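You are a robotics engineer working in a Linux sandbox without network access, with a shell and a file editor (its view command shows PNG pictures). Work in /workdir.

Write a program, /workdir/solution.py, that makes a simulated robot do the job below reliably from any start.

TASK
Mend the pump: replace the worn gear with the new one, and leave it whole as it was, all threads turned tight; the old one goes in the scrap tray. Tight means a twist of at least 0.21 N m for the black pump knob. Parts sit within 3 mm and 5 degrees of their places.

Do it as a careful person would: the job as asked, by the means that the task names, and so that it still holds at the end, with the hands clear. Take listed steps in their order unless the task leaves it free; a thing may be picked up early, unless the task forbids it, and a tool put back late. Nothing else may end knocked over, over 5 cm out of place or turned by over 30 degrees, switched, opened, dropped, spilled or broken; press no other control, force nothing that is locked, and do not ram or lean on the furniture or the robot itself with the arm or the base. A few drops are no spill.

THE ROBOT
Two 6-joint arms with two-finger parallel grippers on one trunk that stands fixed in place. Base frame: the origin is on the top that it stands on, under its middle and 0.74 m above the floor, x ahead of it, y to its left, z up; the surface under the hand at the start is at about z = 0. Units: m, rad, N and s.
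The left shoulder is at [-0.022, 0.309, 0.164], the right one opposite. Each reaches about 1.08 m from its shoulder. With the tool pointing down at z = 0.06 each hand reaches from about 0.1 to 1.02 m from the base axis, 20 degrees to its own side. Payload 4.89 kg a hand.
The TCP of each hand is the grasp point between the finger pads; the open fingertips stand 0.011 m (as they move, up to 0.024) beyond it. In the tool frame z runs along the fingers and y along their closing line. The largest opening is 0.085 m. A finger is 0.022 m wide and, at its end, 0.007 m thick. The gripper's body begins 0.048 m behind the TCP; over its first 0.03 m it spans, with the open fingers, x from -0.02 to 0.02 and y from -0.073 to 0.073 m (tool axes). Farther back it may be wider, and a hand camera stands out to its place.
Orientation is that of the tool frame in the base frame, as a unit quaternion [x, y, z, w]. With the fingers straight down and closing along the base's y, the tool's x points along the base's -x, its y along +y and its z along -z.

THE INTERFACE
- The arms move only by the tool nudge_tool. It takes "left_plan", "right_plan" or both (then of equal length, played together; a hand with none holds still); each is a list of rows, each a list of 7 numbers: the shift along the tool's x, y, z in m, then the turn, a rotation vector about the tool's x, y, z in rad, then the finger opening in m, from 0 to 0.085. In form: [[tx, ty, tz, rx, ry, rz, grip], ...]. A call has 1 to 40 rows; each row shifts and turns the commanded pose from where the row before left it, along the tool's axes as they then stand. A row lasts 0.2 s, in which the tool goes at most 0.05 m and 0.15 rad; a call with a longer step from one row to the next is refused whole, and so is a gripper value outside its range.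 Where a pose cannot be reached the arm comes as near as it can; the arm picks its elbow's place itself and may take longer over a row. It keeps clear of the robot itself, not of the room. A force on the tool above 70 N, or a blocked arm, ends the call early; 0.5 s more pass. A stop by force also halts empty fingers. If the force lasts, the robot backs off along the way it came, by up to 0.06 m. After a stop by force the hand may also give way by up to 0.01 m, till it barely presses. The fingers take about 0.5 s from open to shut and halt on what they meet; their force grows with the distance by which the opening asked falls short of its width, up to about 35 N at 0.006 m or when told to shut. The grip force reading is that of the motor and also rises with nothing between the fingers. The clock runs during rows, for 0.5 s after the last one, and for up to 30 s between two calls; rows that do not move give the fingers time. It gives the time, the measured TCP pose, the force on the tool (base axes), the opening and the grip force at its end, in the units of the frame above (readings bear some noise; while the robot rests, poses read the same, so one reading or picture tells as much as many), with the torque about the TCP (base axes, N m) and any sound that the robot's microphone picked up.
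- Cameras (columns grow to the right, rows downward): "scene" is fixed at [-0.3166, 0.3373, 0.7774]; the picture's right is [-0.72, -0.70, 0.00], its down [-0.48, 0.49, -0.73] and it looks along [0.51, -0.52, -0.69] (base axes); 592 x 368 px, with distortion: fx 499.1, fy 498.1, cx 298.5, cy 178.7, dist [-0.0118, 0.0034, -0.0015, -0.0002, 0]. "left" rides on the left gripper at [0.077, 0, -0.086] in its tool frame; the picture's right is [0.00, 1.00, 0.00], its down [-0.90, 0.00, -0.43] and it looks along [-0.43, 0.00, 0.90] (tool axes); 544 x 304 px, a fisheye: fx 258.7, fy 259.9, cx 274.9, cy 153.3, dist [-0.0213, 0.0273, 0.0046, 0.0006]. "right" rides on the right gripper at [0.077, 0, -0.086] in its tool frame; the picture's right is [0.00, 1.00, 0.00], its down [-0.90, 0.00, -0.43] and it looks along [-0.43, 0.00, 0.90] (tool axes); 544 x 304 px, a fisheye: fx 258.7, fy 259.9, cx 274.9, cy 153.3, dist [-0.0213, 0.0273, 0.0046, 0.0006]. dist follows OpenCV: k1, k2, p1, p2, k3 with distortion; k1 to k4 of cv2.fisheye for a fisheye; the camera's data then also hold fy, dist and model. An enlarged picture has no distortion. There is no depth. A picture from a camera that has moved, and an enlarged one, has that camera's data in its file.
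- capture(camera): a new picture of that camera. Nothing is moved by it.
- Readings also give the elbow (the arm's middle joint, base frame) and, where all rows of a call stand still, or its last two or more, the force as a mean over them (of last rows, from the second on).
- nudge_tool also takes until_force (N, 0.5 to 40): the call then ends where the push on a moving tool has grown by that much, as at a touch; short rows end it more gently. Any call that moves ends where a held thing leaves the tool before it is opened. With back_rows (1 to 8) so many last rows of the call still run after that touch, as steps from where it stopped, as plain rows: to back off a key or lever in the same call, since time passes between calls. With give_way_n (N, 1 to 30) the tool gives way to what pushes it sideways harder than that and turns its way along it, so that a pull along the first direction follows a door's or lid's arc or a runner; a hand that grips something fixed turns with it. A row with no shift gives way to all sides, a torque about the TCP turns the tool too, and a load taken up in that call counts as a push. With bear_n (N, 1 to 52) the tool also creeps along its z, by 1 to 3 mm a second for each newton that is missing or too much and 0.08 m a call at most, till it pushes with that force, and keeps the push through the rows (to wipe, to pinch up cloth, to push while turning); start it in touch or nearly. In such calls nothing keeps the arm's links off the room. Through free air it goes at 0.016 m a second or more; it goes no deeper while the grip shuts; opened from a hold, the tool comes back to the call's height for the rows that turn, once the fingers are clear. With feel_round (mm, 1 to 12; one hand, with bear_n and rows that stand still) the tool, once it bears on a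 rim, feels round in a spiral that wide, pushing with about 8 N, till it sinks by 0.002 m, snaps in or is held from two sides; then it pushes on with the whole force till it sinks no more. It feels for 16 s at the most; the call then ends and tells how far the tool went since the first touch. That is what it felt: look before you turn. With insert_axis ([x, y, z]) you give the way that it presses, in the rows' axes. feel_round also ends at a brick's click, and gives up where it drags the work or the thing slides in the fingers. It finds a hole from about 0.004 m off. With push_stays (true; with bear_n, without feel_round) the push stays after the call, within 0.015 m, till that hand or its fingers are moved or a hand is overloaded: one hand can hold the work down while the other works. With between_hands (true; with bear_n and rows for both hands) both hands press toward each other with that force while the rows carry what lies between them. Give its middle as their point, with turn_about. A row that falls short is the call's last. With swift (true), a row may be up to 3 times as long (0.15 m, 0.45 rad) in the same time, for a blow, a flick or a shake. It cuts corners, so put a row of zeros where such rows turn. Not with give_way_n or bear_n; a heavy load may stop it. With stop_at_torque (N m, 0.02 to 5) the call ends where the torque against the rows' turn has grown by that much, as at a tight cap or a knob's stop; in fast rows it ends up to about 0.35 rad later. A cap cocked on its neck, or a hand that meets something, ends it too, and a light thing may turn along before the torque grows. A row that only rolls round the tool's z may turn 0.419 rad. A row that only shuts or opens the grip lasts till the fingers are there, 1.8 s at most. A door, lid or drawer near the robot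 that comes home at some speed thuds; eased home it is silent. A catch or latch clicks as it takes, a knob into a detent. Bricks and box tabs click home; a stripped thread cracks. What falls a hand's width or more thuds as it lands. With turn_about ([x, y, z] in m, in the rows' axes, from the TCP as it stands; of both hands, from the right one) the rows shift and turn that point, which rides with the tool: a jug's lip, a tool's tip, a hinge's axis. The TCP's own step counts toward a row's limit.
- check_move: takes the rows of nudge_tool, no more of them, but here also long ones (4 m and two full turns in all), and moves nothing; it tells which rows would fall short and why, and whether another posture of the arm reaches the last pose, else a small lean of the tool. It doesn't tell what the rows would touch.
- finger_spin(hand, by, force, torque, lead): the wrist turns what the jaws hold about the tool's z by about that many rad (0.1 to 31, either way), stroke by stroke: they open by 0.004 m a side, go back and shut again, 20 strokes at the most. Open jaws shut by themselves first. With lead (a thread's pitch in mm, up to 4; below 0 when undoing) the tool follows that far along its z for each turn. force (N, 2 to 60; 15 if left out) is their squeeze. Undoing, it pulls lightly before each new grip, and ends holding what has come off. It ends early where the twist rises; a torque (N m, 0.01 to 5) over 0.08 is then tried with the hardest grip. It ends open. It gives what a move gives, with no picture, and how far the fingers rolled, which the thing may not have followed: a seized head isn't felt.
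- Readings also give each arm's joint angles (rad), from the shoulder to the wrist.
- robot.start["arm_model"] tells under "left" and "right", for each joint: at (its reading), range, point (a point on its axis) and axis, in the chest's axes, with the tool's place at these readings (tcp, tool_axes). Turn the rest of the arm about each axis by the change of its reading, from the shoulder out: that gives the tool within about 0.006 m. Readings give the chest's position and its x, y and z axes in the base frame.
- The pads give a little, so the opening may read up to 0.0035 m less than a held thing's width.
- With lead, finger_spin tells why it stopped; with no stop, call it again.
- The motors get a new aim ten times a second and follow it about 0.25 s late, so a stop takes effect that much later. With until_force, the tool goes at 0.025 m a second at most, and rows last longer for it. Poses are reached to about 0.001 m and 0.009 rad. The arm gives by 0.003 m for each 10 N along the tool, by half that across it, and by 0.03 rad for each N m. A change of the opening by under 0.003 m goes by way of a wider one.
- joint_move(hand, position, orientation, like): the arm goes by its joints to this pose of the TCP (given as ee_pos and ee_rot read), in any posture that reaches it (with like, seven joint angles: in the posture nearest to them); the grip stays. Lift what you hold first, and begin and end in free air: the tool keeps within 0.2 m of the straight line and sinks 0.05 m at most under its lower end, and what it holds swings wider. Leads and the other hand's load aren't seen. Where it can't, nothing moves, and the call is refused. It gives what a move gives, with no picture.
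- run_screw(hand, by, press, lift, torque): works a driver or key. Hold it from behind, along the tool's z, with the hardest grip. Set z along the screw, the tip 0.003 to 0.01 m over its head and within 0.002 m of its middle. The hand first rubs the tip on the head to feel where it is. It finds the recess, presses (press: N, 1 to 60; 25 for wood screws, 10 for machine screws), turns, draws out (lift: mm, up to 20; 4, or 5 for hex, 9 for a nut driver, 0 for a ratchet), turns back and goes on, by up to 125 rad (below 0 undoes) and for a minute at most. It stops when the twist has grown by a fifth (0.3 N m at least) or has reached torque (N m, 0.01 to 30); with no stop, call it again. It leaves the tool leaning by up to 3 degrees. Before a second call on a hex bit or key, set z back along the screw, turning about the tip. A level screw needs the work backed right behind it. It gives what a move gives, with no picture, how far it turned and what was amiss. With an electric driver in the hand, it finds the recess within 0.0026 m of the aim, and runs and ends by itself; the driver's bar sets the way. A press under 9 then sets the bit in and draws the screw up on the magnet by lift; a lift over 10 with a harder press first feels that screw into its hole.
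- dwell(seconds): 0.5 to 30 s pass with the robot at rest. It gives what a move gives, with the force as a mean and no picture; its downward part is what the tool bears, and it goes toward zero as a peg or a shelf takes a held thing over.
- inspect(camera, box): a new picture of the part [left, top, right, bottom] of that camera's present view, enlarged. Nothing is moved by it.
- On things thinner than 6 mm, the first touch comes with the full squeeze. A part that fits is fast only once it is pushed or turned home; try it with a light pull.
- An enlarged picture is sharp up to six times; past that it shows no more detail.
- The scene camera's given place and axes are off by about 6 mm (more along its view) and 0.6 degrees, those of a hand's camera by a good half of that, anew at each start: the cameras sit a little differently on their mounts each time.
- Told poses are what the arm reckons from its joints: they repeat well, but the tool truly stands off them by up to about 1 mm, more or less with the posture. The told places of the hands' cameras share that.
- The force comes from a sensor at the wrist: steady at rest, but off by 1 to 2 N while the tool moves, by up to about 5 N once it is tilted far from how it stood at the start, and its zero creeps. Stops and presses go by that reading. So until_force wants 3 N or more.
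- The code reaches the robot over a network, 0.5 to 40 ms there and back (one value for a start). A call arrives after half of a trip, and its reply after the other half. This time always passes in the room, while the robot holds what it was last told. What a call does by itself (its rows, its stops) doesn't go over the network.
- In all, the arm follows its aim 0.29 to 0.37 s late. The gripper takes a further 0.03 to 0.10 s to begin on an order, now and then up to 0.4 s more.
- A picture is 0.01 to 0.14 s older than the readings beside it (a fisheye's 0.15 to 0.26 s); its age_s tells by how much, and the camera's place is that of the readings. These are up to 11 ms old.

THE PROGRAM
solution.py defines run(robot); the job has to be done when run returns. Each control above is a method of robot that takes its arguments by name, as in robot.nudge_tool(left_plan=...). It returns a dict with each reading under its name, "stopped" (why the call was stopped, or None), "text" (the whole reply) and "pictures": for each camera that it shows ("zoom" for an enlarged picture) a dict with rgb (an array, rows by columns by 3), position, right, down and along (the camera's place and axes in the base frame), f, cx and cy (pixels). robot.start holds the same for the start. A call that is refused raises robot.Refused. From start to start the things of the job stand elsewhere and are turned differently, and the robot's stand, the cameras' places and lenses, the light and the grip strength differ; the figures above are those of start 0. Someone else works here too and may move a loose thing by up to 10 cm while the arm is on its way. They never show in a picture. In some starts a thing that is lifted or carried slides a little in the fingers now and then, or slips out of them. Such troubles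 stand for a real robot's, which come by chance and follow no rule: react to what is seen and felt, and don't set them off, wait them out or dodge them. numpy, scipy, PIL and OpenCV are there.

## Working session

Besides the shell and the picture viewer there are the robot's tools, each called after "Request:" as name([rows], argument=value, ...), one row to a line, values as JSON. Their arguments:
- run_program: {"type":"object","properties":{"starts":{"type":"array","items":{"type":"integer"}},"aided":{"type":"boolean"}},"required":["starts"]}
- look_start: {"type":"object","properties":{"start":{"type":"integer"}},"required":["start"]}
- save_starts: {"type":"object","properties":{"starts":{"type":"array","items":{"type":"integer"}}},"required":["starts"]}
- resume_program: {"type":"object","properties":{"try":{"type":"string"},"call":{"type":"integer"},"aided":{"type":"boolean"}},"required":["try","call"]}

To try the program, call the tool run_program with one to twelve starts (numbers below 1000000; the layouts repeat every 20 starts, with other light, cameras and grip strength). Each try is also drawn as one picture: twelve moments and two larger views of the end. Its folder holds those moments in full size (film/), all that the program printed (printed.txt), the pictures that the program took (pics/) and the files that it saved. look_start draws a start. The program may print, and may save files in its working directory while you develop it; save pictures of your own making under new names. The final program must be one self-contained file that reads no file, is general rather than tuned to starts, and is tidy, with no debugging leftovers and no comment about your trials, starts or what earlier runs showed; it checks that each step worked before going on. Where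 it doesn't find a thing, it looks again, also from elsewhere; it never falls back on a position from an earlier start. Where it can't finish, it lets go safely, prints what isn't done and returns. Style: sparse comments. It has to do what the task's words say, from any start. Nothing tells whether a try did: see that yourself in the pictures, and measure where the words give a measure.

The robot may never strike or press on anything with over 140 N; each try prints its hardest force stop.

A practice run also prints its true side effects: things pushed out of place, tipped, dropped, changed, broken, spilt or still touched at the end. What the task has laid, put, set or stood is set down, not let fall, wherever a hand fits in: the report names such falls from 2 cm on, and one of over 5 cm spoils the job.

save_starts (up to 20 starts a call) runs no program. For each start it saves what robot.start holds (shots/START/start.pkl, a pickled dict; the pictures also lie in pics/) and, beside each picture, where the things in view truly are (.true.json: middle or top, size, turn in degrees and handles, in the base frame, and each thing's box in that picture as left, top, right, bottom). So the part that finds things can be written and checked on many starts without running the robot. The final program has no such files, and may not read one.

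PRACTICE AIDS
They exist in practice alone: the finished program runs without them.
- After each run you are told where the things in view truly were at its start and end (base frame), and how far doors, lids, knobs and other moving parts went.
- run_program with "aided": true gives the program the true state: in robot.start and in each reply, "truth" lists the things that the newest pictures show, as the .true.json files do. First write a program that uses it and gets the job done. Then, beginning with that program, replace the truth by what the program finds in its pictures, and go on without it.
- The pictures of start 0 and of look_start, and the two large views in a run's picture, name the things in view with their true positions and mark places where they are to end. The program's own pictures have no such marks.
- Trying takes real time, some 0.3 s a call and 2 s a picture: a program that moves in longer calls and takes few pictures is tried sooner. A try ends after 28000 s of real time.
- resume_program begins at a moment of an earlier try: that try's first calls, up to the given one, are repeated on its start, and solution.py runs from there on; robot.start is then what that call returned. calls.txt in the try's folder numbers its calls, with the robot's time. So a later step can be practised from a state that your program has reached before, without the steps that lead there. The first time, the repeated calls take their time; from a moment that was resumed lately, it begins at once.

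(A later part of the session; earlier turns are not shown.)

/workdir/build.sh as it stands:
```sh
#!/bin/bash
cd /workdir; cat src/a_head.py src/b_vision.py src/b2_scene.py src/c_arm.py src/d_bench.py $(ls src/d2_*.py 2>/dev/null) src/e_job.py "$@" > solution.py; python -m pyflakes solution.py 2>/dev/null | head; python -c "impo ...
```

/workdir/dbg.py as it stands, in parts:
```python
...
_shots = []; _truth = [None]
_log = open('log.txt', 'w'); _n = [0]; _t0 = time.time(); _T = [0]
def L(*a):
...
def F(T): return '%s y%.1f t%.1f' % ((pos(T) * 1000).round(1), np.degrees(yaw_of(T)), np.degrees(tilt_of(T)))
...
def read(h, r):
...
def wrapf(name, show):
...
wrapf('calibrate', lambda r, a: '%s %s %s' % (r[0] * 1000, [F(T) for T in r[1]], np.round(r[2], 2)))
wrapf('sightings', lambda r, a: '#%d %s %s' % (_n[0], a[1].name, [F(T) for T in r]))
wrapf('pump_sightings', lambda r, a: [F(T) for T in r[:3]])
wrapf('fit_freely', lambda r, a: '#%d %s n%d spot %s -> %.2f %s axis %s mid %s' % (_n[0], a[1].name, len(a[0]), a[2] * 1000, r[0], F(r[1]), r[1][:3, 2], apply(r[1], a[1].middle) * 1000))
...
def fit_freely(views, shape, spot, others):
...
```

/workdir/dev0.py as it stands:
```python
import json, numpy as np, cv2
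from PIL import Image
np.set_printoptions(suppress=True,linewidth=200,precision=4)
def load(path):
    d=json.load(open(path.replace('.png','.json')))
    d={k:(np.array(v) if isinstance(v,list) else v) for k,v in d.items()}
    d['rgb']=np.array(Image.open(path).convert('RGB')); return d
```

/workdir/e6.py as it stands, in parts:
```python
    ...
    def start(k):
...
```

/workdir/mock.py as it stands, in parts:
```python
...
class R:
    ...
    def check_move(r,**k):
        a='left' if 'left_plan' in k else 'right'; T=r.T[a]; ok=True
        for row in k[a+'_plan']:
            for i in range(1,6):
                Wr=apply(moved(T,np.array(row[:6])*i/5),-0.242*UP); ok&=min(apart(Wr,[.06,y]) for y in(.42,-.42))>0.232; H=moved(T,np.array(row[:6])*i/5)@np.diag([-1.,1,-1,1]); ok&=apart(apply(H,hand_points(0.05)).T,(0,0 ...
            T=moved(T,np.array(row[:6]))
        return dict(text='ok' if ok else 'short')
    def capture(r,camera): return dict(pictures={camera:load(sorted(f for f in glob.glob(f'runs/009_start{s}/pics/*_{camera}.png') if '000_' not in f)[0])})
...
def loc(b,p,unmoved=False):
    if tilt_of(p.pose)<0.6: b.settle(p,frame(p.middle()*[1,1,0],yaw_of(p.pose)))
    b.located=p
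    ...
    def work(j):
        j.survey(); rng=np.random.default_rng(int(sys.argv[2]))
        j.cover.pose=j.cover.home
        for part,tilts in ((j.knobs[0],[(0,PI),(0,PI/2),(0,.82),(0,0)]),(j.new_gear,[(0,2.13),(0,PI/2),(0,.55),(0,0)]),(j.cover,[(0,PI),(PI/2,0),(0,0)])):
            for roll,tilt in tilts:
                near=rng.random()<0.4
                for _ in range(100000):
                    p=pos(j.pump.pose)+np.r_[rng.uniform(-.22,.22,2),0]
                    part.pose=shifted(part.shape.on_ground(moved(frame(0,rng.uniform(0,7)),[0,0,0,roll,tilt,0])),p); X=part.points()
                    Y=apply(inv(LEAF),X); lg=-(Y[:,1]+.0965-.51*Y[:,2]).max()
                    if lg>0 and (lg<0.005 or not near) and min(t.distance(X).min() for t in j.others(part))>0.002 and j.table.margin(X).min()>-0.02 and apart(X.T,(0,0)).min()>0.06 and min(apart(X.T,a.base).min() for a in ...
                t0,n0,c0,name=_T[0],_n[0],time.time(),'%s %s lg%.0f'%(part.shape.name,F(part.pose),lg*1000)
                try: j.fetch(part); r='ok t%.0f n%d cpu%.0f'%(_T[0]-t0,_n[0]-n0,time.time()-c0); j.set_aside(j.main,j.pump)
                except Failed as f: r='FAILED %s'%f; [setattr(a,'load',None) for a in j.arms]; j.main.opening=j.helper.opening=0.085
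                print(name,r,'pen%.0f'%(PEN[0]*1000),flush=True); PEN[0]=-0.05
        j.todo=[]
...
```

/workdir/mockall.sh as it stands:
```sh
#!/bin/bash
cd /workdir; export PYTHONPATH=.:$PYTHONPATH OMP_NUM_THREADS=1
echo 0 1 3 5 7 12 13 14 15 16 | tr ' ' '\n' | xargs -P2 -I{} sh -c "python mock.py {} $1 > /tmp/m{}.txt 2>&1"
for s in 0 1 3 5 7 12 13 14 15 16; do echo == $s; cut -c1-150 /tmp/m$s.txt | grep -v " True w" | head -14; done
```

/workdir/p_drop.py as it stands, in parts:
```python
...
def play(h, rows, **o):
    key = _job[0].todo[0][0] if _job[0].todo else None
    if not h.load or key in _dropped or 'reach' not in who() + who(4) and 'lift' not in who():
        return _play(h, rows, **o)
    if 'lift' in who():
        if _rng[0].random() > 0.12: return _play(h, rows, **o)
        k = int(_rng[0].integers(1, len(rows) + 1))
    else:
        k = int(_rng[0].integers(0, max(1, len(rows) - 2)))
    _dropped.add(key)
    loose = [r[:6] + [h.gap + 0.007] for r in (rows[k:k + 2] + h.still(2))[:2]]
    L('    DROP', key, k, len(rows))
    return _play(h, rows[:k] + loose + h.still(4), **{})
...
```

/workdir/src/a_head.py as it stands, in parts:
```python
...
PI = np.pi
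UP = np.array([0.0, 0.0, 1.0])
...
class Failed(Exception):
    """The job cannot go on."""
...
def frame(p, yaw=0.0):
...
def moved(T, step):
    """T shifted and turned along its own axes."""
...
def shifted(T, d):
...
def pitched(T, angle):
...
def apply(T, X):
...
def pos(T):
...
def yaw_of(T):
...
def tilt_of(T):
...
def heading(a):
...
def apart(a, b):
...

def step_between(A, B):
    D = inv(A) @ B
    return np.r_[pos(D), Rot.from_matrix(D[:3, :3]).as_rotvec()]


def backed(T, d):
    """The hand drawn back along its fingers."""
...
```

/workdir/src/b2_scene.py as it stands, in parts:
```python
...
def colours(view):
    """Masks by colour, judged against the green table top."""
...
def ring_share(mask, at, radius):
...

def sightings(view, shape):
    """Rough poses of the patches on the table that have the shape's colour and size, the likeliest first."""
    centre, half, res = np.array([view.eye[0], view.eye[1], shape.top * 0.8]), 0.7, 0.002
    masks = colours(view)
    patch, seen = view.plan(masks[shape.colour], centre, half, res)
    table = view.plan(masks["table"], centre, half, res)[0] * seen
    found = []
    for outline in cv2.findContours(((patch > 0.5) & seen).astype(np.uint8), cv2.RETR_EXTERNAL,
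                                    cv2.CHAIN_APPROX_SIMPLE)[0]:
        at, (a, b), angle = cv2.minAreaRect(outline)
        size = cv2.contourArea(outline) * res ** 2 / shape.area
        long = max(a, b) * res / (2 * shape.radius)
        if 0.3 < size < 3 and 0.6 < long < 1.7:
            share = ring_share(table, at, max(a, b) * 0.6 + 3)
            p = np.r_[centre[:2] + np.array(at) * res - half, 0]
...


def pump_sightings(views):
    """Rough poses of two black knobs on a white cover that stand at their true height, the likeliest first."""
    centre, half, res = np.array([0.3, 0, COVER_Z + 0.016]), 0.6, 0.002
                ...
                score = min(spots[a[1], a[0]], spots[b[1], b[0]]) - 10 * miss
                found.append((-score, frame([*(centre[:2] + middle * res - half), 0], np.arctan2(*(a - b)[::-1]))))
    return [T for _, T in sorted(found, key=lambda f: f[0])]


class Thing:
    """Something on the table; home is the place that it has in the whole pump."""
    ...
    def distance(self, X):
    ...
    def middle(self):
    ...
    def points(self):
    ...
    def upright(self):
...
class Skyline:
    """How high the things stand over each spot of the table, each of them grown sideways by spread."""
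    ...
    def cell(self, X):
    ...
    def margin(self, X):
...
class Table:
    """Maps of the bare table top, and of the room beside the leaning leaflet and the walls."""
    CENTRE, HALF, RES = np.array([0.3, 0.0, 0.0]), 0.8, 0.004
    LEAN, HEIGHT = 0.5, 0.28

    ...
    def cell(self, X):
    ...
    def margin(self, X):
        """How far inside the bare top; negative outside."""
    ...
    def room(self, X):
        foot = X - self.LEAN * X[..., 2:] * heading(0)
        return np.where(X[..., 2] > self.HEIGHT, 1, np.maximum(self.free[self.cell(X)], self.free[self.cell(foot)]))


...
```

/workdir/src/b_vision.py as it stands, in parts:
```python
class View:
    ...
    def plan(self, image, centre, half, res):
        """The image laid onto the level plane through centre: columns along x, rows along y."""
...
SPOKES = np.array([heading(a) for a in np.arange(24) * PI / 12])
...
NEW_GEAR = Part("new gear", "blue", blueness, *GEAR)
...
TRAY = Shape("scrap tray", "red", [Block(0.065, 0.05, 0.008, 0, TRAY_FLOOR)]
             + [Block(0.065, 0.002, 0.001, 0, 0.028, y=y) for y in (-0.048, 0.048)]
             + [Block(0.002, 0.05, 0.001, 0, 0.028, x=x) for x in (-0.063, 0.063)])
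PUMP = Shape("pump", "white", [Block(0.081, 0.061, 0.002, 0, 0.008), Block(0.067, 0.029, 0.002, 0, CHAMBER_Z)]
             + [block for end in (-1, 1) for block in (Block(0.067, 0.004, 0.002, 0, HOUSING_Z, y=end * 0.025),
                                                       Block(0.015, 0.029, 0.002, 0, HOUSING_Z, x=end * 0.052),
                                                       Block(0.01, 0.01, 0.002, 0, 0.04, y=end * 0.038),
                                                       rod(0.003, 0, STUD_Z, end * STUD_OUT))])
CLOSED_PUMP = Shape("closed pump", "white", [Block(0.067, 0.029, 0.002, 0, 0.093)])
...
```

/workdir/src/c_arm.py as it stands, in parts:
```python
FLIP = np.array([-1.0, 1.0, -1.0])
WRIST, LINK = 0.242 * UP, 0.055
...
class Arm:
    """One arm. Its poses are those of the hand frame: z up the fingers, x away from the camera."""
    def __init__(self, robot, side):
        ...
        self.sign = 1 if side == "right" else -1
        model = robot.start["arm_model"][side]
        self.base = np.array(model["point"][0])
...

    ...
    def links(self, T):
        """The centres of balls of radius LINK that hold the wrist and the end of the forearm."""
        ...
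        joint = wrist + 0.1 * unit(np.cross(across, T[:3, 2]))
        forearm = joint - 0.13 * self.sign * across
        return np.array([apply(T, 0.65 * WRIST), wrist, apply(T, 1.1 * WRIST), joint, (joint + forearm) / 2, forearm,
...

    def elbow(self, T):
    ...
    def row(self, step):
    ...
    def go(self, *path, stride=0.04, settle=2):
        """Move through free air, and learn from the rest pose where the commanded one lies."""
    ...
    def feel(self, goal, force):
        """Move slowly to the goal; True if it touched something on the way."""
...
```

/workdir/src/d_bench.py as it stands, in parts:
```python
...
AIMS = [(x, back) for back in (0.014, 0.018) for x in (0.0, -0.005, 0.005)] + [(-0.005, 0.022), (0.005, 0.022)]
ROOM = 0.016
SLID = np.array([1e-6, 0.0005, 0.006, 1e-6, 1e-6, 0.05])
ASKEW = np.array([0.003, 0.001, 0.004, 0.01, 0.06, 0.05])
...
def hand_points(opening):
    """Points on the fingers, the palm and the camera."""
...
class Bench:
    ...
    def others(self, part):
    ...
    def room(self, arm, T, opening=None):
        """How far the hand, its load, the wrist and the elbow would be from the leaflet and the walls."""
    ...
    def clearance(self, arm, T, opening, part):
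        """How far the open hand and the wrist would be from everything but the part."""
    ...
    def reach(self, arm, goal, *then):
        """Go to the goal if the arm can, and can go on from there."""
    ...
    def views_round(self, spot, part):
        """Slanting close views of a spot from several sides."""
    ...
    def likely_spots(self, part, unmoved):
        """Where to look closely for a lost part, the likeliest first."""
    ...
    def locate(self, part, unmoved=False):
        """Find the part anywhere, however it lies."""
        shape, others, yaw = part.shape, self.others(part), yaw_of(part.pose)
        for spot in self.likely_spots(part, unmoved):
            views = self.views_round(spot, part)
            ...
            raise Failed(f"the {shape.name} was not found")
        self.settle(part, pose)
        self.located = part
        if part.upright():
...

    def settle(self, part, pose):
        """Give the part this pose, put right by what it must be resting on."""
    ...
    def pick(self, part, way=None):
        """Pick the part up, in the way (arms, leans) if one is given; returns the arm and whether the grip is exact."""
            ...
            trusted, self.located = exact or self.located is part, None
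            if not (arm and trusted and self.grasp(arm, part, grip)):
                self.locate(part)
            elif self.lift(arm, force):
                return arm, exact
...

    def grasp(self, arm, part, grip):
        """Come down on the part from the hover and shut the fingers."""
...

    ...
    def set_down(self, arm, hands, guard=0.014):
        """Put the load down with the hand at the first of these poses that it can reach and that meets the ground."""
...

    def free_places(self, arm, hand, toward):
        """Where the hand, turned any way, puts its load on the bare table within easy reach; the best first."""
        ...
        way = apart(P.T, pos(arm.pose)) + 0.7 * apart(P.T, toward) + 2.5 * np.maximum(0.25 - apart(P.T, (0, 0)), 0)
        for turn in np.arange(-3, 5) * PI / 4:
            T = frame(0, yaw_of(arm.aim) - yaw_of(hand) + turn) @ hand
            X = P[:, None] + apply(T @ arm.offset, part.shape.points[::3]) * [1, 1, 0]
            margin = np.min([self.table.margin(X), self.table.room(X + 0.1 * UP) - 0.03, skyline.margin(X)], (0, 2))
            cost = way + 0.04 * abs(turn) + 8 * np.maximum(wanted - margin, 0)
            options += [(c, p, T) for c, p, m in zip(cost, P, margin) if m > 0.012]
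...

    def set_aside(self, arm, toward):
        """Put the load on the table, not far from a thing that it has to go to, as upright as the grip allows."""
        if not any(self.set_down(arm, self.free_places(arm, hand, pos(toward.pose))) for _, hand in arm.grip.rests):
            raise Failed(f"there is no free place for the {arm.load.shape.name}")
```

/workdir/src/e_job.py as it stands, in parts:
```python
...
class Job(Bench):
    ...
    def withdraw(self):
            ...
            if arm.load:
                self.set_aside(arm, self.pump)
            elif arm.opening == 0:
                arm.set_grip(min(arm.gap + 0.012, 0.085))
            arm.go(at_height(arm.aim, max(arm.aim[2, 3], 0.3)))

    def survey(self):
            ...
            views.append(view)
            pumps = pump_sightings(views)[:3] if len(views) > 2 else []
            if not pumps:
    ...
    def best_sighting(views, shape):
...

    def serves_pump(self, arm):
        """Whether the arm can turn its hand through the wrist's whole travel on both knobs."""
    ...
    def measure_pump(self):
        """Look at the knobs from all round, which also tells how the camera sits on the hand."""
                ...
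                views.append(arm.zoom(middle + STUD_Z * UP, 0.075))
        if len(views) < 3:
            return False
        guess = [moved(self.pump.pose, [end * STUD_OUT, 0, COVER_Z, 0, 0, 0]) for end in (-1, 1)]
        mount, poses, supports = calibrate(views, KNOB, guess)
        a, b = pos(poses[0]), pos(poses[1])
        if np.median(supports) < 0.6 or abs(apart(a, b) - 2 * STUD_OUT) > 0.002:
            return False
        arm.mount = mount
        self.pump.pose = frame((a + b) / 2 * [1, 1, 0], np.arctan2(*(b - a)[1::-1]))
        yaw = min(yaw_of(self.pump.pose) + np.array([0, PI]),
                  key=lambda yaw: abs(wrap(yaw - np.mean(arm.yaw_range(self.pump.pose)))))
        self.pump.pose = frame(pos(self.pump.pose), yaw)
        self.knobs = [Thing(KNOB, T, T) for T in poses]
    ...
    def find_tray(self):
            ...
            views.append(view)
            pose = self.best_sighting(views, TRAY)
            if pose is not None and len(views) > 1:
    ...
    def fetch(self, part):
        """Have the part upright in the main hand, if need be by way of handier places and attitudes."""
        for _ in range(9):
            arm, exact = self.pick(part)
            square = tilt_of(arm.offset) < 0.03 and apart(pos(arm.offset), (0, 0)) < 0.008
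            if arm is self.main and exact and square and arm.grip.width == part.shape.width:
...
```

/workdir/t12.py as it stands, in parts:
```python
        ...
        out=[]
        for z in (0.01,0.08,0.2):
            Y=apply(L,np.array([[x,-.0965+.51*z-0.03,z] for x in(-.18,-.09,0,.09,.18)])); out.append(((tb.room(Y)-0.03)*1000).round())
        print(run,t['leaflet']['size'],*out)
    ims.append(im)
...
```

```bash
cd /workdir && grep -h "pump_sightings" runs/01[0-3]*/log.txt | cut -c1-100 | wc -l; for r in runs/01[0-3]*; do echo -n "$(grep -c 'calibrate' $r/log.txt) "; done; echo; python - <<'E'
def sub(path, a, b):
    s=open(path).read(); assert s.count(a)==1,(path,a,s.count(a)); open(path,'w').write(s.replace(a,b))
sub('mock.py',"(0,0)).min()>0.04 and","(0,0)).min()>0.015 and")
sub('mock.py',"(0,0)).min()>0.085","(0,0)).min()>0.06")
p='src/b2_scene.py'
sub(p,'''def pump_sightings(views):
    """Rough poses of two black knobs on a white cover that stand at their true height, the likeliest first."""''','''def pump_sighting(views):
    """The rough pose of two black knobs on a white cover that stand at their true height, or None."""''')
sub(p,"""                found.append((-score, frame([*(centre[:2] + middle * res - half), 0], np.arctan2(*(a - b)[::-1]))))
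    return [T for _, T in sorted(found, key=lambda f: f[0])]
""","""                found.append((-score, frame([*(centre[:2] + middle * res - half), 0], np.arctan2(*(a - b)[::-1]))))
    return cheapest(found)
""")
s=open(p).read()
a=s.index("def sightings(view, shape):"); b=s.index("def pump_sighting")
s=s[:a]+'''def sighting(views, shape):
    """The rough pose of the patch on the table that best has the shape's colour and size, or None."""
    half, res, found = 0.7, 0.002, []
    for view in views:
        centre, masks = np.r_[view.eye[:2], 0.8 * shape.top], colours(view)
        patch, seen = view.plan(masks[shape.colour], centre, half, res)
        table = view.plan(masks["table"], centre, half, res)[0] * seen
        for outline in cv2.findContours(((patch > 0.5) & seen).astype(np.uint8), cv2.RETR_EXTERNAL,
                                        cv2.CHAIN_APPROX_SIMPLE)[0]:
            at, (a, b), angle = cv2.minAreaRect(outline)
            size = cv2.contourArea(outline) * res ** 2 / shape.area
            long, share = max(a, b) * res / (2 * shape.radius), ring_share(table, at, max(a, b) * 0.6 + 3)
            p = np.r_[centre[:2] + np.array(at) * res - half, 0]
            if 0.3 < size < 3 and 0.6 < long < 1.7 and share > 0.35:
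                cost = 0.5 * abs(np.log(size)) - share + apart(p, view.eye)
                found.append((cost, frame(p, np.radians(angle + 90 * (b > a)))))
    return cheapest(found)


'''+s[b:]
open(p,'w').write(s)
sub('src/a_head.py',"def step_between(A, B):",'''def cheapest(options):
    """The choice with the least cost among (cost, choice) pairs, or None."""
    return min(options, key=lambda option: option[0], default=(0, None))[1]


def step_between(A, B):''')
p='src/e_job.py'
s=open(p).read()
a=s.index("            pumps = pump_sightings"); b=s.index("    def serves_pump")
s=s[:a]+'''            if len(views) < 3:
                continue
            poses = pump_sighting(views), sighting(views, TRAY), sighting(views, NEW_GEAR)
            if all(pose is not None for pose in poses):
                self.pump, self.tray, self.new_gear = map(Thing, (PUMP, TRAY, NEW_GEAR), poses)
                self.things = [self.pump, self.tray, self.new_gear, Thing(CLOSED_PUMP, self.pump.pose)]
                self.table = Table(views, self.things)
                if self.measure_pump():
                    return
        raise Failed("the pump, the tray or the new gear was not found")

'''+s[b:]
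s=s.replace("pose = self.best_sighting(views, TRAY)","pose = sighting(views, TRAY)")
open(p,'w').write(s)
sub('dbg.py',"wrapf('sightings', lambda r, a: '#%d %s %s' % (_n[0], a[1].name, [F(T) for T in r]))","wrapf('sighting', lambda r, a: '#%d %s %s' % (_n[0], a[1].name, r is not None and F(r)))")
sub('dbg.py',"wrapf('pump_sightings', lambda r, a: [F(T) for T in r[:3]])","wrapf('pump_sighting', lambda r, a: r is not None and F(r))")
E
./build.sh dbg.py; time ./mockall.sh 2>&1 | head -60
```

```text
16
1 1 1 1 1 1 1 1 1 1 1 1 1 1 1 1 
1773 solution.py
== 0
   right worn gear False w12 [ 232.  -141.4   30. ] y72.0 t0.0 pick [ 232.  -141.4   72. ] y90.0 t0.0 place 90 0 t215 n143 cpu7
Stopped: the tray is out of reach
Not done: put the worn gear in the tray; fit the new gear; fit the cover; fit and tighten the first knob; fit and tighten the second knob; check the r
calls 254 robot s 239 real s 18
leaflet -14
== 1
Stopped: the pump, the tray or the new gear was not found
Not done: find the pump, the new gear and the tray; take off the first knob; take off the second knob; take off the cover; find the worn gear; put the
calls 48 robot s 39 real s 22
leaflet -50
== 3
   right worn gear False w12 [231.3 -88.4  30. ] y108.0 t0.0 pick [231.3 -88.4  72. ] y91.1 t0.0 place 91 0 t211 n164 cpu8
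The pump is mended.
calls 367 robot s 479 real s 12
leaflet -12
== 5
Stopped: the pump, the tray or the new gear was not found
Not done: find the pump, the new gear and the tray; take off the first knob; take off the second knob; take off the cover; find the worn gear; put the
calls 49 robot s 39 real s 25
leaflet -50
== 7
The pump is mended.
calls 280 robot s 436 real s 8
leaflet -14
== 12
   right worn gear False w12 [ 276.  -137.4   30. ] y72.0 t0.0 pick [ 276.  -137.4   72. ] y90.0 t0.0 place 90 0 t217 n143 cpu7
The pump is mended.
calls 336 robot s 505 real s 15
leaflet -49
== 13
Stopped: the pump, the tray or the new gear was not found
Not done: find the pump, the new gear and the tray; take off the first knob; take off the second knob; take off the cover; find the worn gear; put the
calls 85 robot s 69 real s 24
leaflet -50
== 14
Stopped: the pump, the tray or the new gear was not found
Not done: find the pump, the new gear and the tray; take off the first knob; take off the second knob; take off the cover; find the worn gear; put the
calls 44 robot s 40 real s 25
leaflet -50
== 15
Stopped: the pump, the tray or the new gear was not found
Not done: find the pump, the new gear and the tray; take off the first knob; take off the second knob; take off the cover; find the worn gear; put the
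calls 44 robot s 40 real s 24
leaflet -50
== 16
Stopped: the pump, the tray or the new gear was not found
Not done: find the pump, the new gear and the tray; take off the first knob; take off the second knob; take off the cover; find the worn gear; put the
calls 48 robot s 40 real s 23
leaflet -50
real	1m44.149s
user	3m3.783s
sys	0m16.145s
```

```bash
cd /workdir && for s in 1 13 16; do grep "sighting\| no " /tmp/log$s.txt | cut -c1-130 | head -5; done; grep -n "ok&=" mock.py | cut -c1-420
```

```text
    pump_sighting survey<<module> [230. -20.   0.] y90.0 t0.0
    sighting survey<<module> #13 scrap tray [230.  247.9   0. ] y92.9 t0.0
    sighting survey<<module> #13 new gear [ 220.9 -226.3    0. ] y180.0 t0.0
    no can<route<serves_pump short
    no can<route<serves_pump short
    pump_sighting survey<<module> [284.  79.   0.] y90.0 t0.0
    sighting survey<<module> #13 scrap tray [288. 349.   0.] y91.8 t0.0
    sighting survey<<module> #13 new gear [193.9 131.4   0. ] y45.0 t0.0
    no can<route<reach short
    no can<route<reach short
    pump_sighting survey<<module> [130. -71.   0.] y90.0 t0.0
    sighting survey<<module> #13 scrap tray [127.6 203.    0. ] y93.1 t0.0
    sighting survey<<module> #13 new gear [ 103.1 -265.7    0. ] y68.2 t0.0
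    no can<route<serves_pump short
    no can<route<serves_pump short
41:                Wr=apply(moved(T,np.array(row[:6])*i/5),-0.242*UP); ok&=min(apart(Wr,[.06,y]) for y in(.42,-.42))>0.232; H=moved(T,np.array(row[:6])*i/5)@np.diag([-1.,1,-1,1]); ok&=apart(apply(H,hand_points(0.05)).T,(0,0)).min()>0.015 and apart([x for x in JOB.arms if x.side==a][0].links(H).T,(0,0)).min()>0.06
```

```bash
cd /workdir && python - <<'E'
s=open('mock.py').read()
a=s.index("                Wr=apply(moved"); b=s.index("\n",a)
s=s[:a]+"""                H=moved(T,np.array(row[:6])*i/5)@np.diag([-1.,1,-1,1]); arm=[x for x in JOB.arms if x.side==a][0]
                c=(min(apart(apply(H,WRIST),[.06,y]) for y in(.42,-.42))>0.232, apart(apply(H,hand_points(0.05)).T,(0,0)).min()>0.015, apart(arm.links(H).T,(0,0)).min()>0.06)
                if not all(c) and ok is True: ok='short %s %s'%(c,F(H))"""+s[b:]
s=s.replace("return dict(text='ok' if ok else 'short')","return dict(text='ok' if ok is True else ok)")
open('mock.py','w').write(s)
E
for s in 1 13; do PYTHONPATH=.:$PYTHONPATH timeout 15 python mock.py $s >/dev/null 2>&1 & done; wait; for s in 1 13; do grep " no " /tmp/log$s.txt | cut -c1-200 | head -3; done
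```

```text
    no can<route<serves_pump short (np.True_, np.True_, np.False_) [230.  31. 153.] y-114.8 t0.0
    no can<route<serves_pump short (np.True_, np.True_, np.False_) [230.  31. 149.] y-114.8 t0.0
    no can<route<serves_pump short (np.True_, np.True_, np.False_) [243.2 -21.9 212.4] y165.4 t0.0
    no can<route<reach short (np.True_, np.True_, np.False_) [284.  79. 150.] y90.0 t0.0
    no can<route<reach short (np.True_, np.True_, np.False_) [277.2  43.2 149. ] y90.0 t0.0
    no can<route<reach short (np.True_, np.True_, np.False_) [271. 119. 145.] y162.0 t0.0
```

```bash
cd /workdir && sed -i 's/forearm = joint - 0.13 \* self.sign \* across/forearm = joint + 0.13 * self.sign * across/' src/c_arm.py && ./build.sh dbg.py && cat > /tmp/t.py <<'E'
import pickle
exec(open('solution.py').read().replace("open('log.txt', 'w')","open('/tmp/log.txt','w')"))
class R: start=pickle.load(open('shots/13/start.pkl','rb'))
np.set_printoptions(precision=3)
for side in('left','right'):
    a=Arm(R,side); print(side,a.links(a.pose)[[3,5]], np.array(R.start['arm_model'][side]['point'])[[5,4]]+[0,0,.164], a.elbow(a.pose), R.start[side+'_elbow'])
E
python /tmp/t.py; time ./mockall.sh 2>&1 | head -60
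```

```text
1773 solution.py
left [[0.472 0.53  0.538]
 [0.401 0.639 0.538]] [[0.472 0.53  0.538]
 [0.402 0.636 0.538]] [0.074 0.429 0.   ] [0.077, 0.4231, 0.589]
right [[ 0.311 -0.036  0.566]
 [ 0.394 -0.136  0.566]] [[ 0.311 -0.036  0.566]
 [ 0.392 -0.134  0.566]] [ 0.096 -0.389  0.   ] [0.0919, -0.384, 0.5862]
== 0
The pump is mended.
calls 274 robot s 476 real s 10
leaflet -21
== 1
The pump is mended.
calls 258 robot s 446 real s 8
leaflet -19
== 3
The pump is mended.
calls 258 robot s 445 real s 8
leaflet -18
== 5
   right worn gear False w12 [178.  -36.4  30. ] y72.0 t0.0 pick [178.  -36.4  72. ] y90.0 t0.0 place 90 0 t206 n142 cpu8
The pump is mended.
calls 387 robot s 499 real s 19
leaflet -26
== 7
The pump is mended.
calls 258 robot s 442 real s 8
leaflet -14
== 12
The pump is mended.
calls 274 robot s 472 real s 10
leaflet -49
== 13
The pump is mended.
calls 258 robot s 446 real s 8
leaflet -30
== 14
   right worn gear False w12 [176.   63.6  30. ] y72.0 t0.0 pick [176.   63.6  72. ] y90.0 t0.0 place 90 0 t209 n120 cpu7
The pump is mended.
calls 300 robot s 488 real s 13
leaflet -50
== 15
   right worn gear False w12 [180.   12.6  30. ] y72.0 t0.0 pick [180.   12.6  72. ] y90.0 t0.0 place 90 0 t219 n121 cpu7
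The pump is mended.
calls 285 robot s 496 real s 10
leaflet -23
== 16
   right worn gear False w12 [130.  -87.4  30. ] y72.0 t0.0 pick [130.  -87.4  72. ] y90.0 t0.0 place 90 0 t216 n145 cpu7
The pump is mended.
calls 322 robot s 505 real s 13
leaflet -24
real	1m3.350s
user	1m45.940s
sys	0m6.376s
```

```bash
cd /workdir && cat > mockr.sh <<'E'
#!/bin/bash
cd /workdir; export PYTHONPATH=.:$PYTHONPATH OMP_NUM_THREADS=1
seed=$1; shift
echo $@ | tr ' ' '\n' | xargs -P2 -I{} sh -c "timeout 270 python mock.py {} $seed > /tmp/m{}.txt 2>&1"
for s in $@; do echo "== $s: ok $(grep -c ' ok t' /tmp/m$s.txt)"; grep -v " ok t[0-9]\{1,2\} n[0-9]\{1,2\} cpu[0-9]\{1,2\} pen-\|mended\|^calls\|^leaflet" /tmp/m$s.txt | sed 's/  */ /g' | cut -c1-130 | head -12; done
E
chmod +x mockr.sh; time ./mockr.sh 1 0 3 16 13
```

```text
== 0: ok 11
cover [312.4 85.9 28. ] y-84.7 t90.0 lg1 ok t58 n46 cpu4 pen4
== 3: ok 10
new gear [339.4 12.4 24.5] y74.3 t122.0 lg0 ok t36 n23 cpu1 pen3
new gear [ 389.3 -125.1 10.2] y-75.4 t31.5 lg0 ok t10 n8 cpu0 pen2
cover [ 377.8 -136. 28. ] y110.7 t90.0 lg2 FAILED the cover could not be picked up pen-50
== 16: ok 10
knob [ 328.2 -227.6 23. ] y0.0 t180.0 lg0 ok t100 n95 cpu5 pen-2
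knob [ 323.5 -201.6 6.6] y65.2 t47.0 lg0 FAILED the knob could not be picked up pen-50
== 13: ok 10
knob [482.2 -77.6 23. ] y0.0 t180.0 lg2 ok t51 n36 cpu2 pen54
knob [471.5 76.2 6.6] y121.8 t47.0 lg3 ok t29 n22 cpu1 pen5
cover [126.4 120.8 24. ] y0.0 t180.0 lg279 FAILED the cover could not be gripped square pen-50
real	1m3.291s
user	1m59.519s
sys	0m4.248s
```

```bash
cd /workdir && grep "set_grip<" /tmp/log13.txt | tail -22 | cut -c1-110 | sed 's/play<set_grip<//'
```

```text
#289 t368 r set_grip<grasp<gr | [131.4 154.2  88. ] y103.5 t0.0 u1.81 gap56.0 f[0 0 0] tw0.00   
#294 t373 r set_grip<release<set_down | [131.4 154.2  88. ] y103.5 t0.0 u1.81 gap70.0 f[0 0 0] tw0.00   
#302 t390 r set_grip<grasp<gr | [131.4 154.2  88. ] y103.5 t0.0 u1.81 gap56.0 f[0 0 0] tw0.00   
#307 t395 r set_grip<release<set_down | [131.4 154.2  88. ] y103.5 t0.0 u1.81 gap70.0 f[0 0 0] tw0.00   
#315 t413 r set_grip<grasp<gr | [131.4 154.2  88. ] y103.5 t0.0 u1.81 gap56.0 f[0 0 0] tw0.00   
#320 t418 r set_grip<release<set_down | [131.4 154.2  88. ] y103.5 t0.0 u1.81 gap70.0 f[0 0 0] tw0.00   
#328 t435 r set_grip<grasp<gr | [131.4 154.2  88. ] y103.5 t0.0 u1.81 gap56.0 f[0 0 0] tw0.00   
#333 t440 r set_grip<release<set_down | [131.4 154.2  88. ] y103.5 t0.0 u1.81 gap70.0 f[0 0 0] tw0.00   
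#341 t458 r set_grip<grasp<gr | [131.4 154.2  88. ] y103.5 t0.0 u1.81 gap56.0 f[0 0 0] tw0.00   
#346 t462 r set_grip<release<set_down | [131.4 154.2  88. ] y103.5 t0.0 u1.81 gap70.0 f[0 0 0] tw0.00   
#354 t480 r set_grip<grasp<gr | [131.4 154.2  88. ] y103.5 t0.0 u1.81 gap56.0 f[0 0 0] tw0.00   
#359 t485 r set_grip<release<set_down | [131.4 154.2  88. ] y103.5 t0.0 u1.81 gap70.0 f[0 0 0] tw0.00   
#366 t497 r set_grip<grasp<gr | [422.2 118.   40.6] y-47.3 t25.8 u-0.83 gap24.0 f[0 0 0] tw0.00   
#372 t507 r set_grip<release<set_down | [398.5 107.4  72.1] y-92.3 t64.2 u-1.61 gap38.0 f[0 0 0] tw0.00   
#381 t526 r set_grip<grasp<gr | [409.6 119.6 111.4] y177.7 t25.8 u3.10 gap56.0 f[0 0 0] tw0.00   
#400 t538 r set_grip<release<set_down | [164.6 -88.2  21.6] y177.7 t64.2 u3.10 gap70.0 f[0 0 0] tw0.00   
#409 t549 r set_grip<grasp<gr | [210. -90.  25.] y177.7 t0.0 u3.10 gap56.0 f[0 0 0] tw0.00   
#414 t553 r set_grip<release<set_down | [210. -90.  25.] y177.7 t0.0 u3.10 gap70.0 f[0 0 0] tw0.00   
#426 t563 r set_grip<grasp<gr | [ 74.5 154.9  25. ] y83.0 t0.0 u1.45 gap56.0 f[0 0 0] tw0.00   
#431 t569 r set_grip<release<set_down | [174.2 214.7  25. ] y83.0 t0.0 u1.45 gap70.0 f[0 0 0] tw0.00   
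#439 t577 r set_grip<grasp<gr | [170. 180.  25.] y83.0 t0.0 u1.45 gap56.0 f[0 0 0] tw0.00   
#444 t582 r set_grip<release<set_down | [170. 180.  25.] y83.0 t0.0 u1.45 gap70.0 f[0 0 0] tw0.00   
```

```bash
cd /workdir && cat > /tmp/ed.py <<'E'
def sub(path, a, b):
    s=open(path).read(); assert s.count(a)==1,(path,a,s.count(a)); open(path,'w').write(s.replace(a,b))
E
python - <<'E'
exec(open('/tmp/ed.py').read())
p='src/d_bench.py'
sub(p,"""            if not (arm and trusted and self.grasp(arm, part, grip)):
                self.locate(part)
""","""            if trusted and not arm:
                self.drag(part)
                self.locate(part, unmoved=True)
            elif not (trusted and self.grasp(arm, part, grip)):
                self.locate(part)
""")
sub(p,"    def grasp(self, arm, part, grip):",'''    def drag(self, part):
        """Draw a part that leaves no room for a grip into the open, with the shut fingertips on top of it."""
        X, skyline = part.points(), Skyline(self.others(part), 0)
        swept = X + np.array([0.02, 0.05])[:, None, None, None] * SPOKES[:, None]
        ease = np.min([self.table.room(swept), self.table.margin(swept), skyline.margin(swept)], (0, 3)).sum(0)
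        d, top = 0.05 * SPOKES[np.argmax(ease)], np.r_[part.middle()[:2], X[:, 2].max()]
        for lean in (0.0, 0.3, 0.55):
            for arm in self.arms:
                hands = [backed(pitched(frame(top, yaw), lean), 0.024) for yaw in np.arange(12) * PI / 6]
                gaps = [min(self.clearance(arm, shifted(T, s * d), SHUT, part) for s in (0, 1)) for T in hands]
                for gap, T in sorted(zip(gaps, hands), key=lambda pair: -pair[0]):
                    arm.opening = SHUT
                    if gap > 0.003 and self.reach(arm, shifted(T, 0.04 * UP), T, shifted(T, d)):
                        arm.feel(shifted(T, -0.015 * UP), 4)
                        arm.feel(shifted(arm.aim, d - 0.001 * UP), 20)
                        arm.go(shifted(arm.aim, 0.05 * UP), stride=0.025)
                        part.pose = shifted(part.pose, d)
                        return
        raise Failed(f"the {part.shape.name} is out of reach")

    def grasp(self, arm, part, grip):''')
sub(p,"ROOM = 0.016\n","ROOM, SHUT = 0.016, 0.002\n")
sub(p,"    def free_places(self, arm, hand, toward):","    def free_places(self, arm, hand, toward, shunned):")
sub(p,"""        for turn in np.arange(-3, 5) * PI / 4:
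            T = frame(0, yaw_of(arm.aim)""","""        way = way + sum(0.3 * (apart(P.T, p) < 0.07) for p in shunned)
        for turn in np.arange(-3, 5) * PI / 4:
            T = frame(0, yaw_of(arm.aim)""")
sub(p,"def set_aside(self, arm, toward):","def set_aside(self, arm, toward, shunned=()):")
sub(p,"""        if not any(self.set_down(arm, self.free_places(arm, hand, pos(toward.pose))) for _, hand in arm.grip.rests):
""","""        places = (self.free_places(arm, hand, pos(toward.pose), shunned) for _, hand in arm.grip.rests)
        if not any(self.set_down(arm, hands) for hands in places):
""")
s=open(p).read()
a=s.index("        for spot in self.likely_spots(part, unmoved):"); b=s.index("        self.settle(part, pose)\n        self.located")
s=s[:a]+'''        fits = [(-0.6, None)]
        for spot in self.likely_spots(part, unmoved):
            views = self.views_round(spot, part)
            support, pose = fit_freely(views, shape, spot, others) if len(views) > 1 else (0, None)
            if support and all(thing.distance(apply(pose, shape.middle)) > 0 for thing in others):
                fits.append((-support, pose))
                if support > 0.72:
                    break
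        pose = cheapest(fits)
        if pose is None:
            raise Failed(f"the {shape.name} was not found")
'''+s[b:]
open(p,'w').write(s)
p='src/e_job.py'
sub(p,'''        for _ in range(9):
            arm, exact = self.pick(part)
''','''        places = []
        for _ in range(9):
            arm, exact = self.pick(part)
''')
sub(p,'''                return
            self.set_aside(arm, self.pump)
            if not exact:''','''                return
            places.append(part.middle())
            self.set_aside(arm, self.pump, places)
            if not exact:''')
sub('mock.py',"    if tilt_of(p.pose)<0.6: b.settle","    if tilt_of(p.pose)<0.2: b.settle")
E
./build.sh dbg.py; time ./mockr.sh 1 0 3 16 13;  ./mockr.sh 2 1 5 7 12 15 16
```

```text
1804 solution.py
== 0: ok 11
cover [312.4 85.9 28. ] y-84.7 t90.0 lg1 ok t58 n44 cpu4 pen4
== 3: ok 11
new gear [339.4 12.4 24.5] y74.3 t122.0 lg0 ok t52 n36 cpu3 pen3
== 16: ok 11
new gear [-25.5 -82.9 19.5] y143.6 t90.0 lg332 ok t59 n111 cpu9 pen-22
cover [ 280.9 -165.4 28. ] y129.5 t90.0 lg0 ok t78 n111 cpu8 pen-2
== 13: ok 11
knob [482.2 -77.6 23. ] y0.0 t180.0 lg2 ok t51 n36 cpu2 pen54
knob [471.5 76.2 6.6] y121.8 t47.0 lg3 ok t29 n22 cpu1 pen5
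== 1: ok 11
knob [382.7 34.8 16. ] y89.6 t90.0 lg2 ok t30 n22 cpu1 pen19
== 5: ok 11
cover [ -39.8 -134.3 24. ] y0.0 t180.0 lg336 ok t115 n120 cpu11 pen-50
== 7: ok 11
== 12: ok 11
== 15: ok 11
cover [ 92.9 241.6 24. ] y0.0 t180.0 lg148 ok t114 n88 cpu9 pen-13
== 16: ok 10
new gear [192. 55.2 19.5] y16.1 t90.0 lg72 ok t42 n23 cpu2 pen42
cover [ 257. -192.8 28. ] y-80.1 t90.0 lg80 FAILED the cover could not be gripped square pen-31
real	1m15.561s
user	2m9.246s
sys	0m4.335s
```

```bash
cd /workdir && python - <<'E'
exec(open('/tmp/ed.py').read())
sub('src/b2_scene.py',"""        foot = X - self.LEAN * X[..., 2:] * heading(0)
        return np.where(X[..., 2] > self.HEIGHT, 1, np.maximum(self.free[self.cell(X)], self.free[self.cell(foot)]))
""","""        gaps = [self.free[self.cell(X - X[..., 2:] * lean)] for lean in self.LEANS]
        return np.where(X[..., 2] > self.HEIGHT, 1, np.min(gaps, 0))
""")
sub('src/b2_scene.py',"LEAN, HEIGHT = 0.5, 0.28","LEANS, HEIGHT = [(0.5, -0.15, 0), (0.5, 0.15, 0)], 0.28")
sub('t12.py',"""Y=apply(L,np.array([[x,-.0965+.51*z-0.03,z] for x in(-.18,-.09,0,.09,.18)])); out.append(((tb.room(Y)-0.03)*1000).round())""","""Y=apply(L,np.array([[x,-.0965+.51*z,z] for x in(-.21,0,.21)])); out.append(((tb.room(Y))*1000).round())""")
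sub('t12.py',"(0.01,0.08,0.2)","(0.01,0.13,0.26)")
sub('t12.py',"t['leaflet']['size']","t['leaflet']['yaw']")
E
PYTHONPATH=.:$PYTHONPATH python t12.py | cut -c1-130; grep "set_grip<" /tmp/log16.txt | tail -24 | head -14| cut -c1-100 | sed 's/play<set_grip<//'
```

```text
013_start3 -72.0 [6. 2. 2.] [  6. -10. -11.] [ 10. -20. -23.]
013_start16 -80.0 [ 2. -6. -6.] [ -6. -10. -10.] [  2. -18. -15.]
013_start0 -90.0 [ 7. -6. -6.] [ 2. -6. -6.] [-10. -10. -10.]
013_start13 -83.0 [10.  7. 74.] [10.  6. 48.] [10.  2. 27.]
012_start1 -101.0 [ 7. -6.  2.] [ -8. -10.   2.] [-14. -16.   2.]
012_start7 -78.0 [10.  6.  4.] [10. -6. -6.] [ 10. -10. -13.]
012_start9 -93.0 [ 2.  2. -6.] [ 2. -6. -6.] [-10.  -6.  -6.]
012_start10 -85.0 [79.  2. -6.] [ 67. -10.  -6.] [ 51. -10. -14.]
011_start2 -102.0 [ 2. -6.  6.] [-11. -10.   6.] [-16. -16.   6.]
011_start4 -79.0 [ 2. -6. -6.] [ -6. -10. -10.] [ -6. -14. -18.]
011_start6 -84.0 [6. 2. 2.] [ 6. -6. -6.] [  6. -10. -10.]
011_start8 -94.0 [6. 2. 2.] [ 2. -6.  2.] [-6. -6.  2.]
#321 t408 r set_grip<grasp<gr | [ 306.6 -318.8   74.7] y126.8 t34.4 u2.21 gap56.0 f[0 0 0] tw0.00   
#337 t418 r set_grip<release<set_down | [ 311.2 -511.4   23. ] y81.8 t55.6 u1.43 gap70.0 f[0 0 0] tw
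#346 t429 r set_grip<grasp<gr | [ 310. -520.   25.] y81.8 t0.0 u1.43 gap56.0 f[0 0 0] tw0.00   
#351 t434 r set_grip<release<set_down | [ 310. -520.   25.] y81.8 t0.0 u1.43 gap70.0 f[0 0 0] tw0.00
#358 t444 r set_grip<grasp<gr | [ 245.  -188.1   40.3] y99.9 t28.6 u1.74 gap24.0 f[0 0 0] tw0.00   
#364 t453 r set_grip<release<set_down | [ 283.1 -291.9   72.7] y99.9 t61.4 u1.74 gap38.0 f[0 0 0] tw
#373 t473 r set_grip<grasp<gr | [ 281.8 -284.8   88. ] y99.9 t0.0 u1.74 gap24.0 f[0 0 0] tw0.00   
#378 t479 r set_grip<release<set_down | [ 321.8 -444.8   88. ] y99.9 t0.0 u1.74 gap38.0 f[0 0 0] tw0
#386 t497 r set_grip<grasp<gr | [ 325.9 -439.    88. ] y-170.1 t0.0 u-2.97 gap56.0 f[0 0 0] tw0.00  
#391 t502 r set_grip<release<set_down | [ 315.9 -509.    88. ] y-170.1 t0.0 u-2.97 gap70.0 f[0 0 0] 
#399 t521 r set_grip<grasp<gr | [ 315.9 -509.    88. ] y-170.1 t0.0 u-2.97 gap56.0 f[0 0 0] tw0.00  
#404 t527 r set_grip<release<set_down | [ 365.9 -559.    88. ] y-170.1 t0.0 u-2.97 gap70.0 f[0 0 0] 
#472 t547 r set_grip<grasp<gr | [ 365.9 -559.    88. ] y-170.1 t0.0 u-2.97 gap56.0 f[0 0 0] tw0.00  
#477 t552 r set_grip<release<set_down | [ 295.9 -579.    88. ] y-170.1 t0.0 u-2.97 gap70.0 f[0 0 0] 
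```

```bash
cd /workdir && python - <<'E'
exec(open('/tmp/ed.py').read())
sub('src/d_bench.py',"cost = way + 0.04 * abs(turn) + 8","cost = way + (0.1 * abs(turn - 2) if len(shunned) > 1 else 0.04 * abs(turn)) + 8")
E
cat > p_flip.py <<'E'
_co = Job.clear_off
def clear_off(j, part):
    _co(j, part)
    if part is j.cover and pos(j.pump.pose)[0] > 0.25 and not getattr(j, 'flipped', 0):
        j.flipped = 1
        flip = lambda T: moved(moved(T, [0, 0, 0.012, PI, 0, 0]), [0, 0, -0.012, 0, 0, 0])
        part.pose = flip(part.pose); j.located = part
        for k in range(4):
            arm, _ = j.pick(part); j.set_aside(arm, j.pump)
            want = part.pose; L('    FLIP', F(want))
            j.locate(part, True)
            if (part.pose[:3, 2] @ want[:3, 2]) < 0: part.pose = flip(part.pose); L('    FLIP seen right')
            else: L('    FLIP seen wrong')
            if part.upright(): break
        part.pose = flip(part.pose)
Job.clear_off = clear_off
_dp = Arm.play
Arm.play = lambda h, rows, **o: (_play if _job[0].todo and len(_job[0].todo) < 11 and pos(_job[0].pump.pose)[0] > 0.25 else _dp)(h, rows, **o)
E
sed -i "s/if not h.load or key in _dropped or 'reach' not in who() + who(4) and 'lift' not in who():/if not h.load or key in _dropped or 'reach' not in who() + who(4) and 'lift' not in who():/" p_drop.py; ./build.sh dbg.py p_drop.py p_flip.py
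```

```text
1842 solution.py
```

Request:
run_program(starts=[13,0,3,16], aided=true)

```text
start 13: the program ran to its end; ended at 611 s after 366 calls; force stops 1, the hardest at 70 N; side effects: none; picture: runs/014_start13/film.png
truly, at the start (base frame, m): new gear middle [0.186, 0.133, 0.018], turned 172.0 degrees; white pump cover middle [0.28, 0.08, 0.058], turned -90.0 degrees; black pump knob middle [0.28, 0.131, 0.082], turned -90.0 degrees; black pump knob middle [0.28, 0.029, 0.082], turned -90.0 degrees; scrap tray top [0.28, 0.35, 0.004], turned -87.0 degrees; grease carton middle [0.61, 0.51, 0.02], turned -82.0 degrees; leaflet middle [0.564, 0.191, 0.133], turned -83.0 degrees
truly, at the end (base frame, m): steel drive gear middle [0.28, 0.096, 0.048], turned -90.0 degrees; new gear middle [0.28, 0.064, 0.048], turned 180.0 degrees; white pump cover middle [0.41, -0.059, 0.066], turned 90.0 degrees; black pump knob middle [0.309, 0.2, 0.012], turned 104.0 degrees; black pump knob middle [0.29, -0.04, 0.012], turned 147.0 degrees; worn gear middle [0.289, 0.349, 0.022], turned -72.0 degrees; scrap tray top [0.28, 0.35, 0.004], turned -87.0 degrees; leaflet middle [0.564, 0.191, 0.133], turned -83.0 degrees
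Stopped: the right arm was stopped on its way
Not done: fit the cover; fit and tighten the first knob; fit and tighten the second knob; check the result
calls 366 robot s 611 real s 889

start 0: the program ran to its end; ended at 1024 s after 540 calls; force stops 0; side effects: pump knob on the floor; picture: runs/014_start0/film.png
truly, at the start (base frame, m): new gear middle [0.193, -0.345, 0.018], turned 46.0 degrees; white pump cover middle [0.23, -0.12, 0.058], turned -90.0 degrees; black pump knob middle [0.23, -0.069, 0.082], turned -90.0 degrees; black pump knob middle [0.23, -0.171, 0.082], turned -90.0 degrees; scrap tray top [0.23, 0.15, 0.004], turned -87.0 degrees; leaflet middle [0.416, -0.117, 0.133], turned -90.0 degrees; scrap tray middle [0.23, 0.15, 0.014], turned -87.0 degrees
truly, at the end (base frame, m): new gear middle [0.23, -0.136, 0.048], turned -72.0 degrees; white pump cover middle [0.23, -0.119, 0.058], turned -90.0 degrees; black pump knob middle [-0.293, 0.51, -0.724], turned 104.0 degrees; black pump knob middle [0.23, -0.171, 0.081], turned -101.0 degrees; worn gear middle [0.227, 0.147, 0.022], turned -74.0 degrees; scrap tray top [0.23, 0.15, 0.004], turned -87.0 degrees
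SLIP knob #66 [ 246.9 -217.2   77.7] y145.4 t0.4
SLIP knob #124 [244.6 -18.2  78.5] y-17.9 t0.2
SLIP cover #166 [ 123.1 -155.4   26.4] y89.9 t0.2
SLIP worn gear #209 [ 230.1 -136.4   48.5] y71.9 t0.5
SLIP new gear #251 [ 196.7 -328.3   28.2] y82.1 t3.2
SLIP cover #312 [ 175.8 -138.2   71.4] y89.8 t0.4
SLIP knob #369 [ 278.3 -253.8  150.3] y6.1 t145.5
SLIP knob #496 [230.1 -69.   99.4] y-26.2 t0.3
Stopped: the right arm cannot make way
Not done: fit and tighten the second knob; check the result
calls 540 robot s 1024 real s 1553

start 3: the program ran to its end; ended at 1358 s after 791 calls; force stops 0; side effects: none; picture: runs/014_start3/film.png
truly, at the start (base frame, m): new gear middle [0.109, -0.188, 0.018], turned 152.0 degrees; white pump cover middle [0.23, -0.07, 0.058], turned -90.0 degrees; black pump knob middle [0.23, -0.019, 0.082], turned -90.0 degrees; black pump knob middle [0.23, -0.121, 0.082], turned -90.0 degrees; scrap tray top [0.23, 0.2, 0.004], turned -87.0 degrees; leaflet middle [0.481, -0.047, 0.133], turned -72.0 degrees; scrap tray middle [0.23, 0.2, 0.014], turned -87.0 degrees; grease carton middle [0.56, 0.36, 0.02], turned -82.0 degrees
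truly, at the end (base frame, m): new gear middle [0.23, -0.086, 0.048], turned 139.0 degrees; white pump cover middle [0.23, -0.07, 0.058], turned -90.0 degrees; black pump knob middle [0.23, -0.019, 0.081], turned 139.0 degrees; black pump knob middle [0.23, -0.121, 0.081], turned 158.0 degrees; worn gear middle [0.232, 0.202, 0.022], turned -75.0 degrees; scrap tray top [0.23, 0.2, 0.004], turned -87.0 degrees; leaflet middle [0.481, -0.047, 0.133], turned -72.0 degrees; scrap tray middle [0.23, 0.2, 0.014], turned -87.0 degrees
SLIP knob #68 [ 230.7 -125.1   97.9] y-169.1 t0.2
SLIP knob #143 [237.8   7.1  83.9] y96.7 t0.3
SLIP cover #204 [ 254.7 -101.9  116.2] y90.0 t4.1
SLIP worn gear #243 [230.1 -86.2  58.5] y105.1 t0.2
SLIP cover #379 [ 281.3 -124.9   91.1] y80.1 t0.3
SLIP cover #427 [ 289.6 -133.7   62.9] y98.5 t1.0
SLIP cover #478 [ 281.8 -167.    64.1] y99.9 t0.1
SLIP knob #547 [ 230.  -121.6   98.8] y17.5 t0.4
SLIP knob #693 [234.5  48.3 132.1] y-59.2 t152.4
The pump is mended.
calls 791 robot s 1358 real s 2026

start 16: the program ran to its end; ended at 1169 s after 657 calls; force stops 0; side effects: none; picture: runs/014_start16/film.png
truly, at the start (base frame, m): new gear middle [0.105, -0.262, 0.018], turned -103.0 degrees; white pump cover middle [0.13, -0.07, 0.058], turned -90.0 degrees; black pump knob middle [0.13, -0.019, 0.082], turned -90.0 degrees; black pump knob middle [0.13, -0.121, 0.082], turned -90.0 degrees; scrap tray top [0.13, 0.2, 0.004], turned -87.0 degrees; leaflet middle [0.427, -0.139, 0.133], turned -80.0 degrees
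truly, at the end (base frame, m): steel drive gear middle [0.13, -0.054, 0.048], turned -90.0 degrees; white pump cover middle [0.13, -0.07, 0.058], turned -90.0 degrees; black pump knob middle [0.13, -0.019, 0.081], turned -126.0 degrees; black pump knob middle [0.13, -0.121, 0.081], turned -160.0 degrees; worn gear middle [0.128, 0.198, 0.022], turned -33.0 degrees; scrap tray top [0.13, 0.2, 0.004], turned -87.0 degrees; leaflet middle [0.427, -0.139, 0.133], turned -80.0 degrees; scrap tray middle [0.13, 0.2, 0.014], turned -87.0 degrees
SLIP knob #65 [ 129.6 -121.5   98.2] y-140.7 t0.3
SLIP knob #139 [240.8 -38.7  20.2] y-62.5 t0.2
SLIP cover #168 [ 177.4 -138.8   91. ] y66.2 t0.3
SLIP worn gear #245 [190.2  -0.5  46.1] y72.0 t0.2
SLIP new gear #344 [  40.6 -152.9  116.5] y41.4 t25.7
SLIP knob #481 [ 314.  -147.9  123.2] y-53.7 t2.3
SLIP knob #584 [195.  -29.7  53. ] y-7.4 t0.3
The pump is mended.
calls 657 robot s 1169 real s 1757
```

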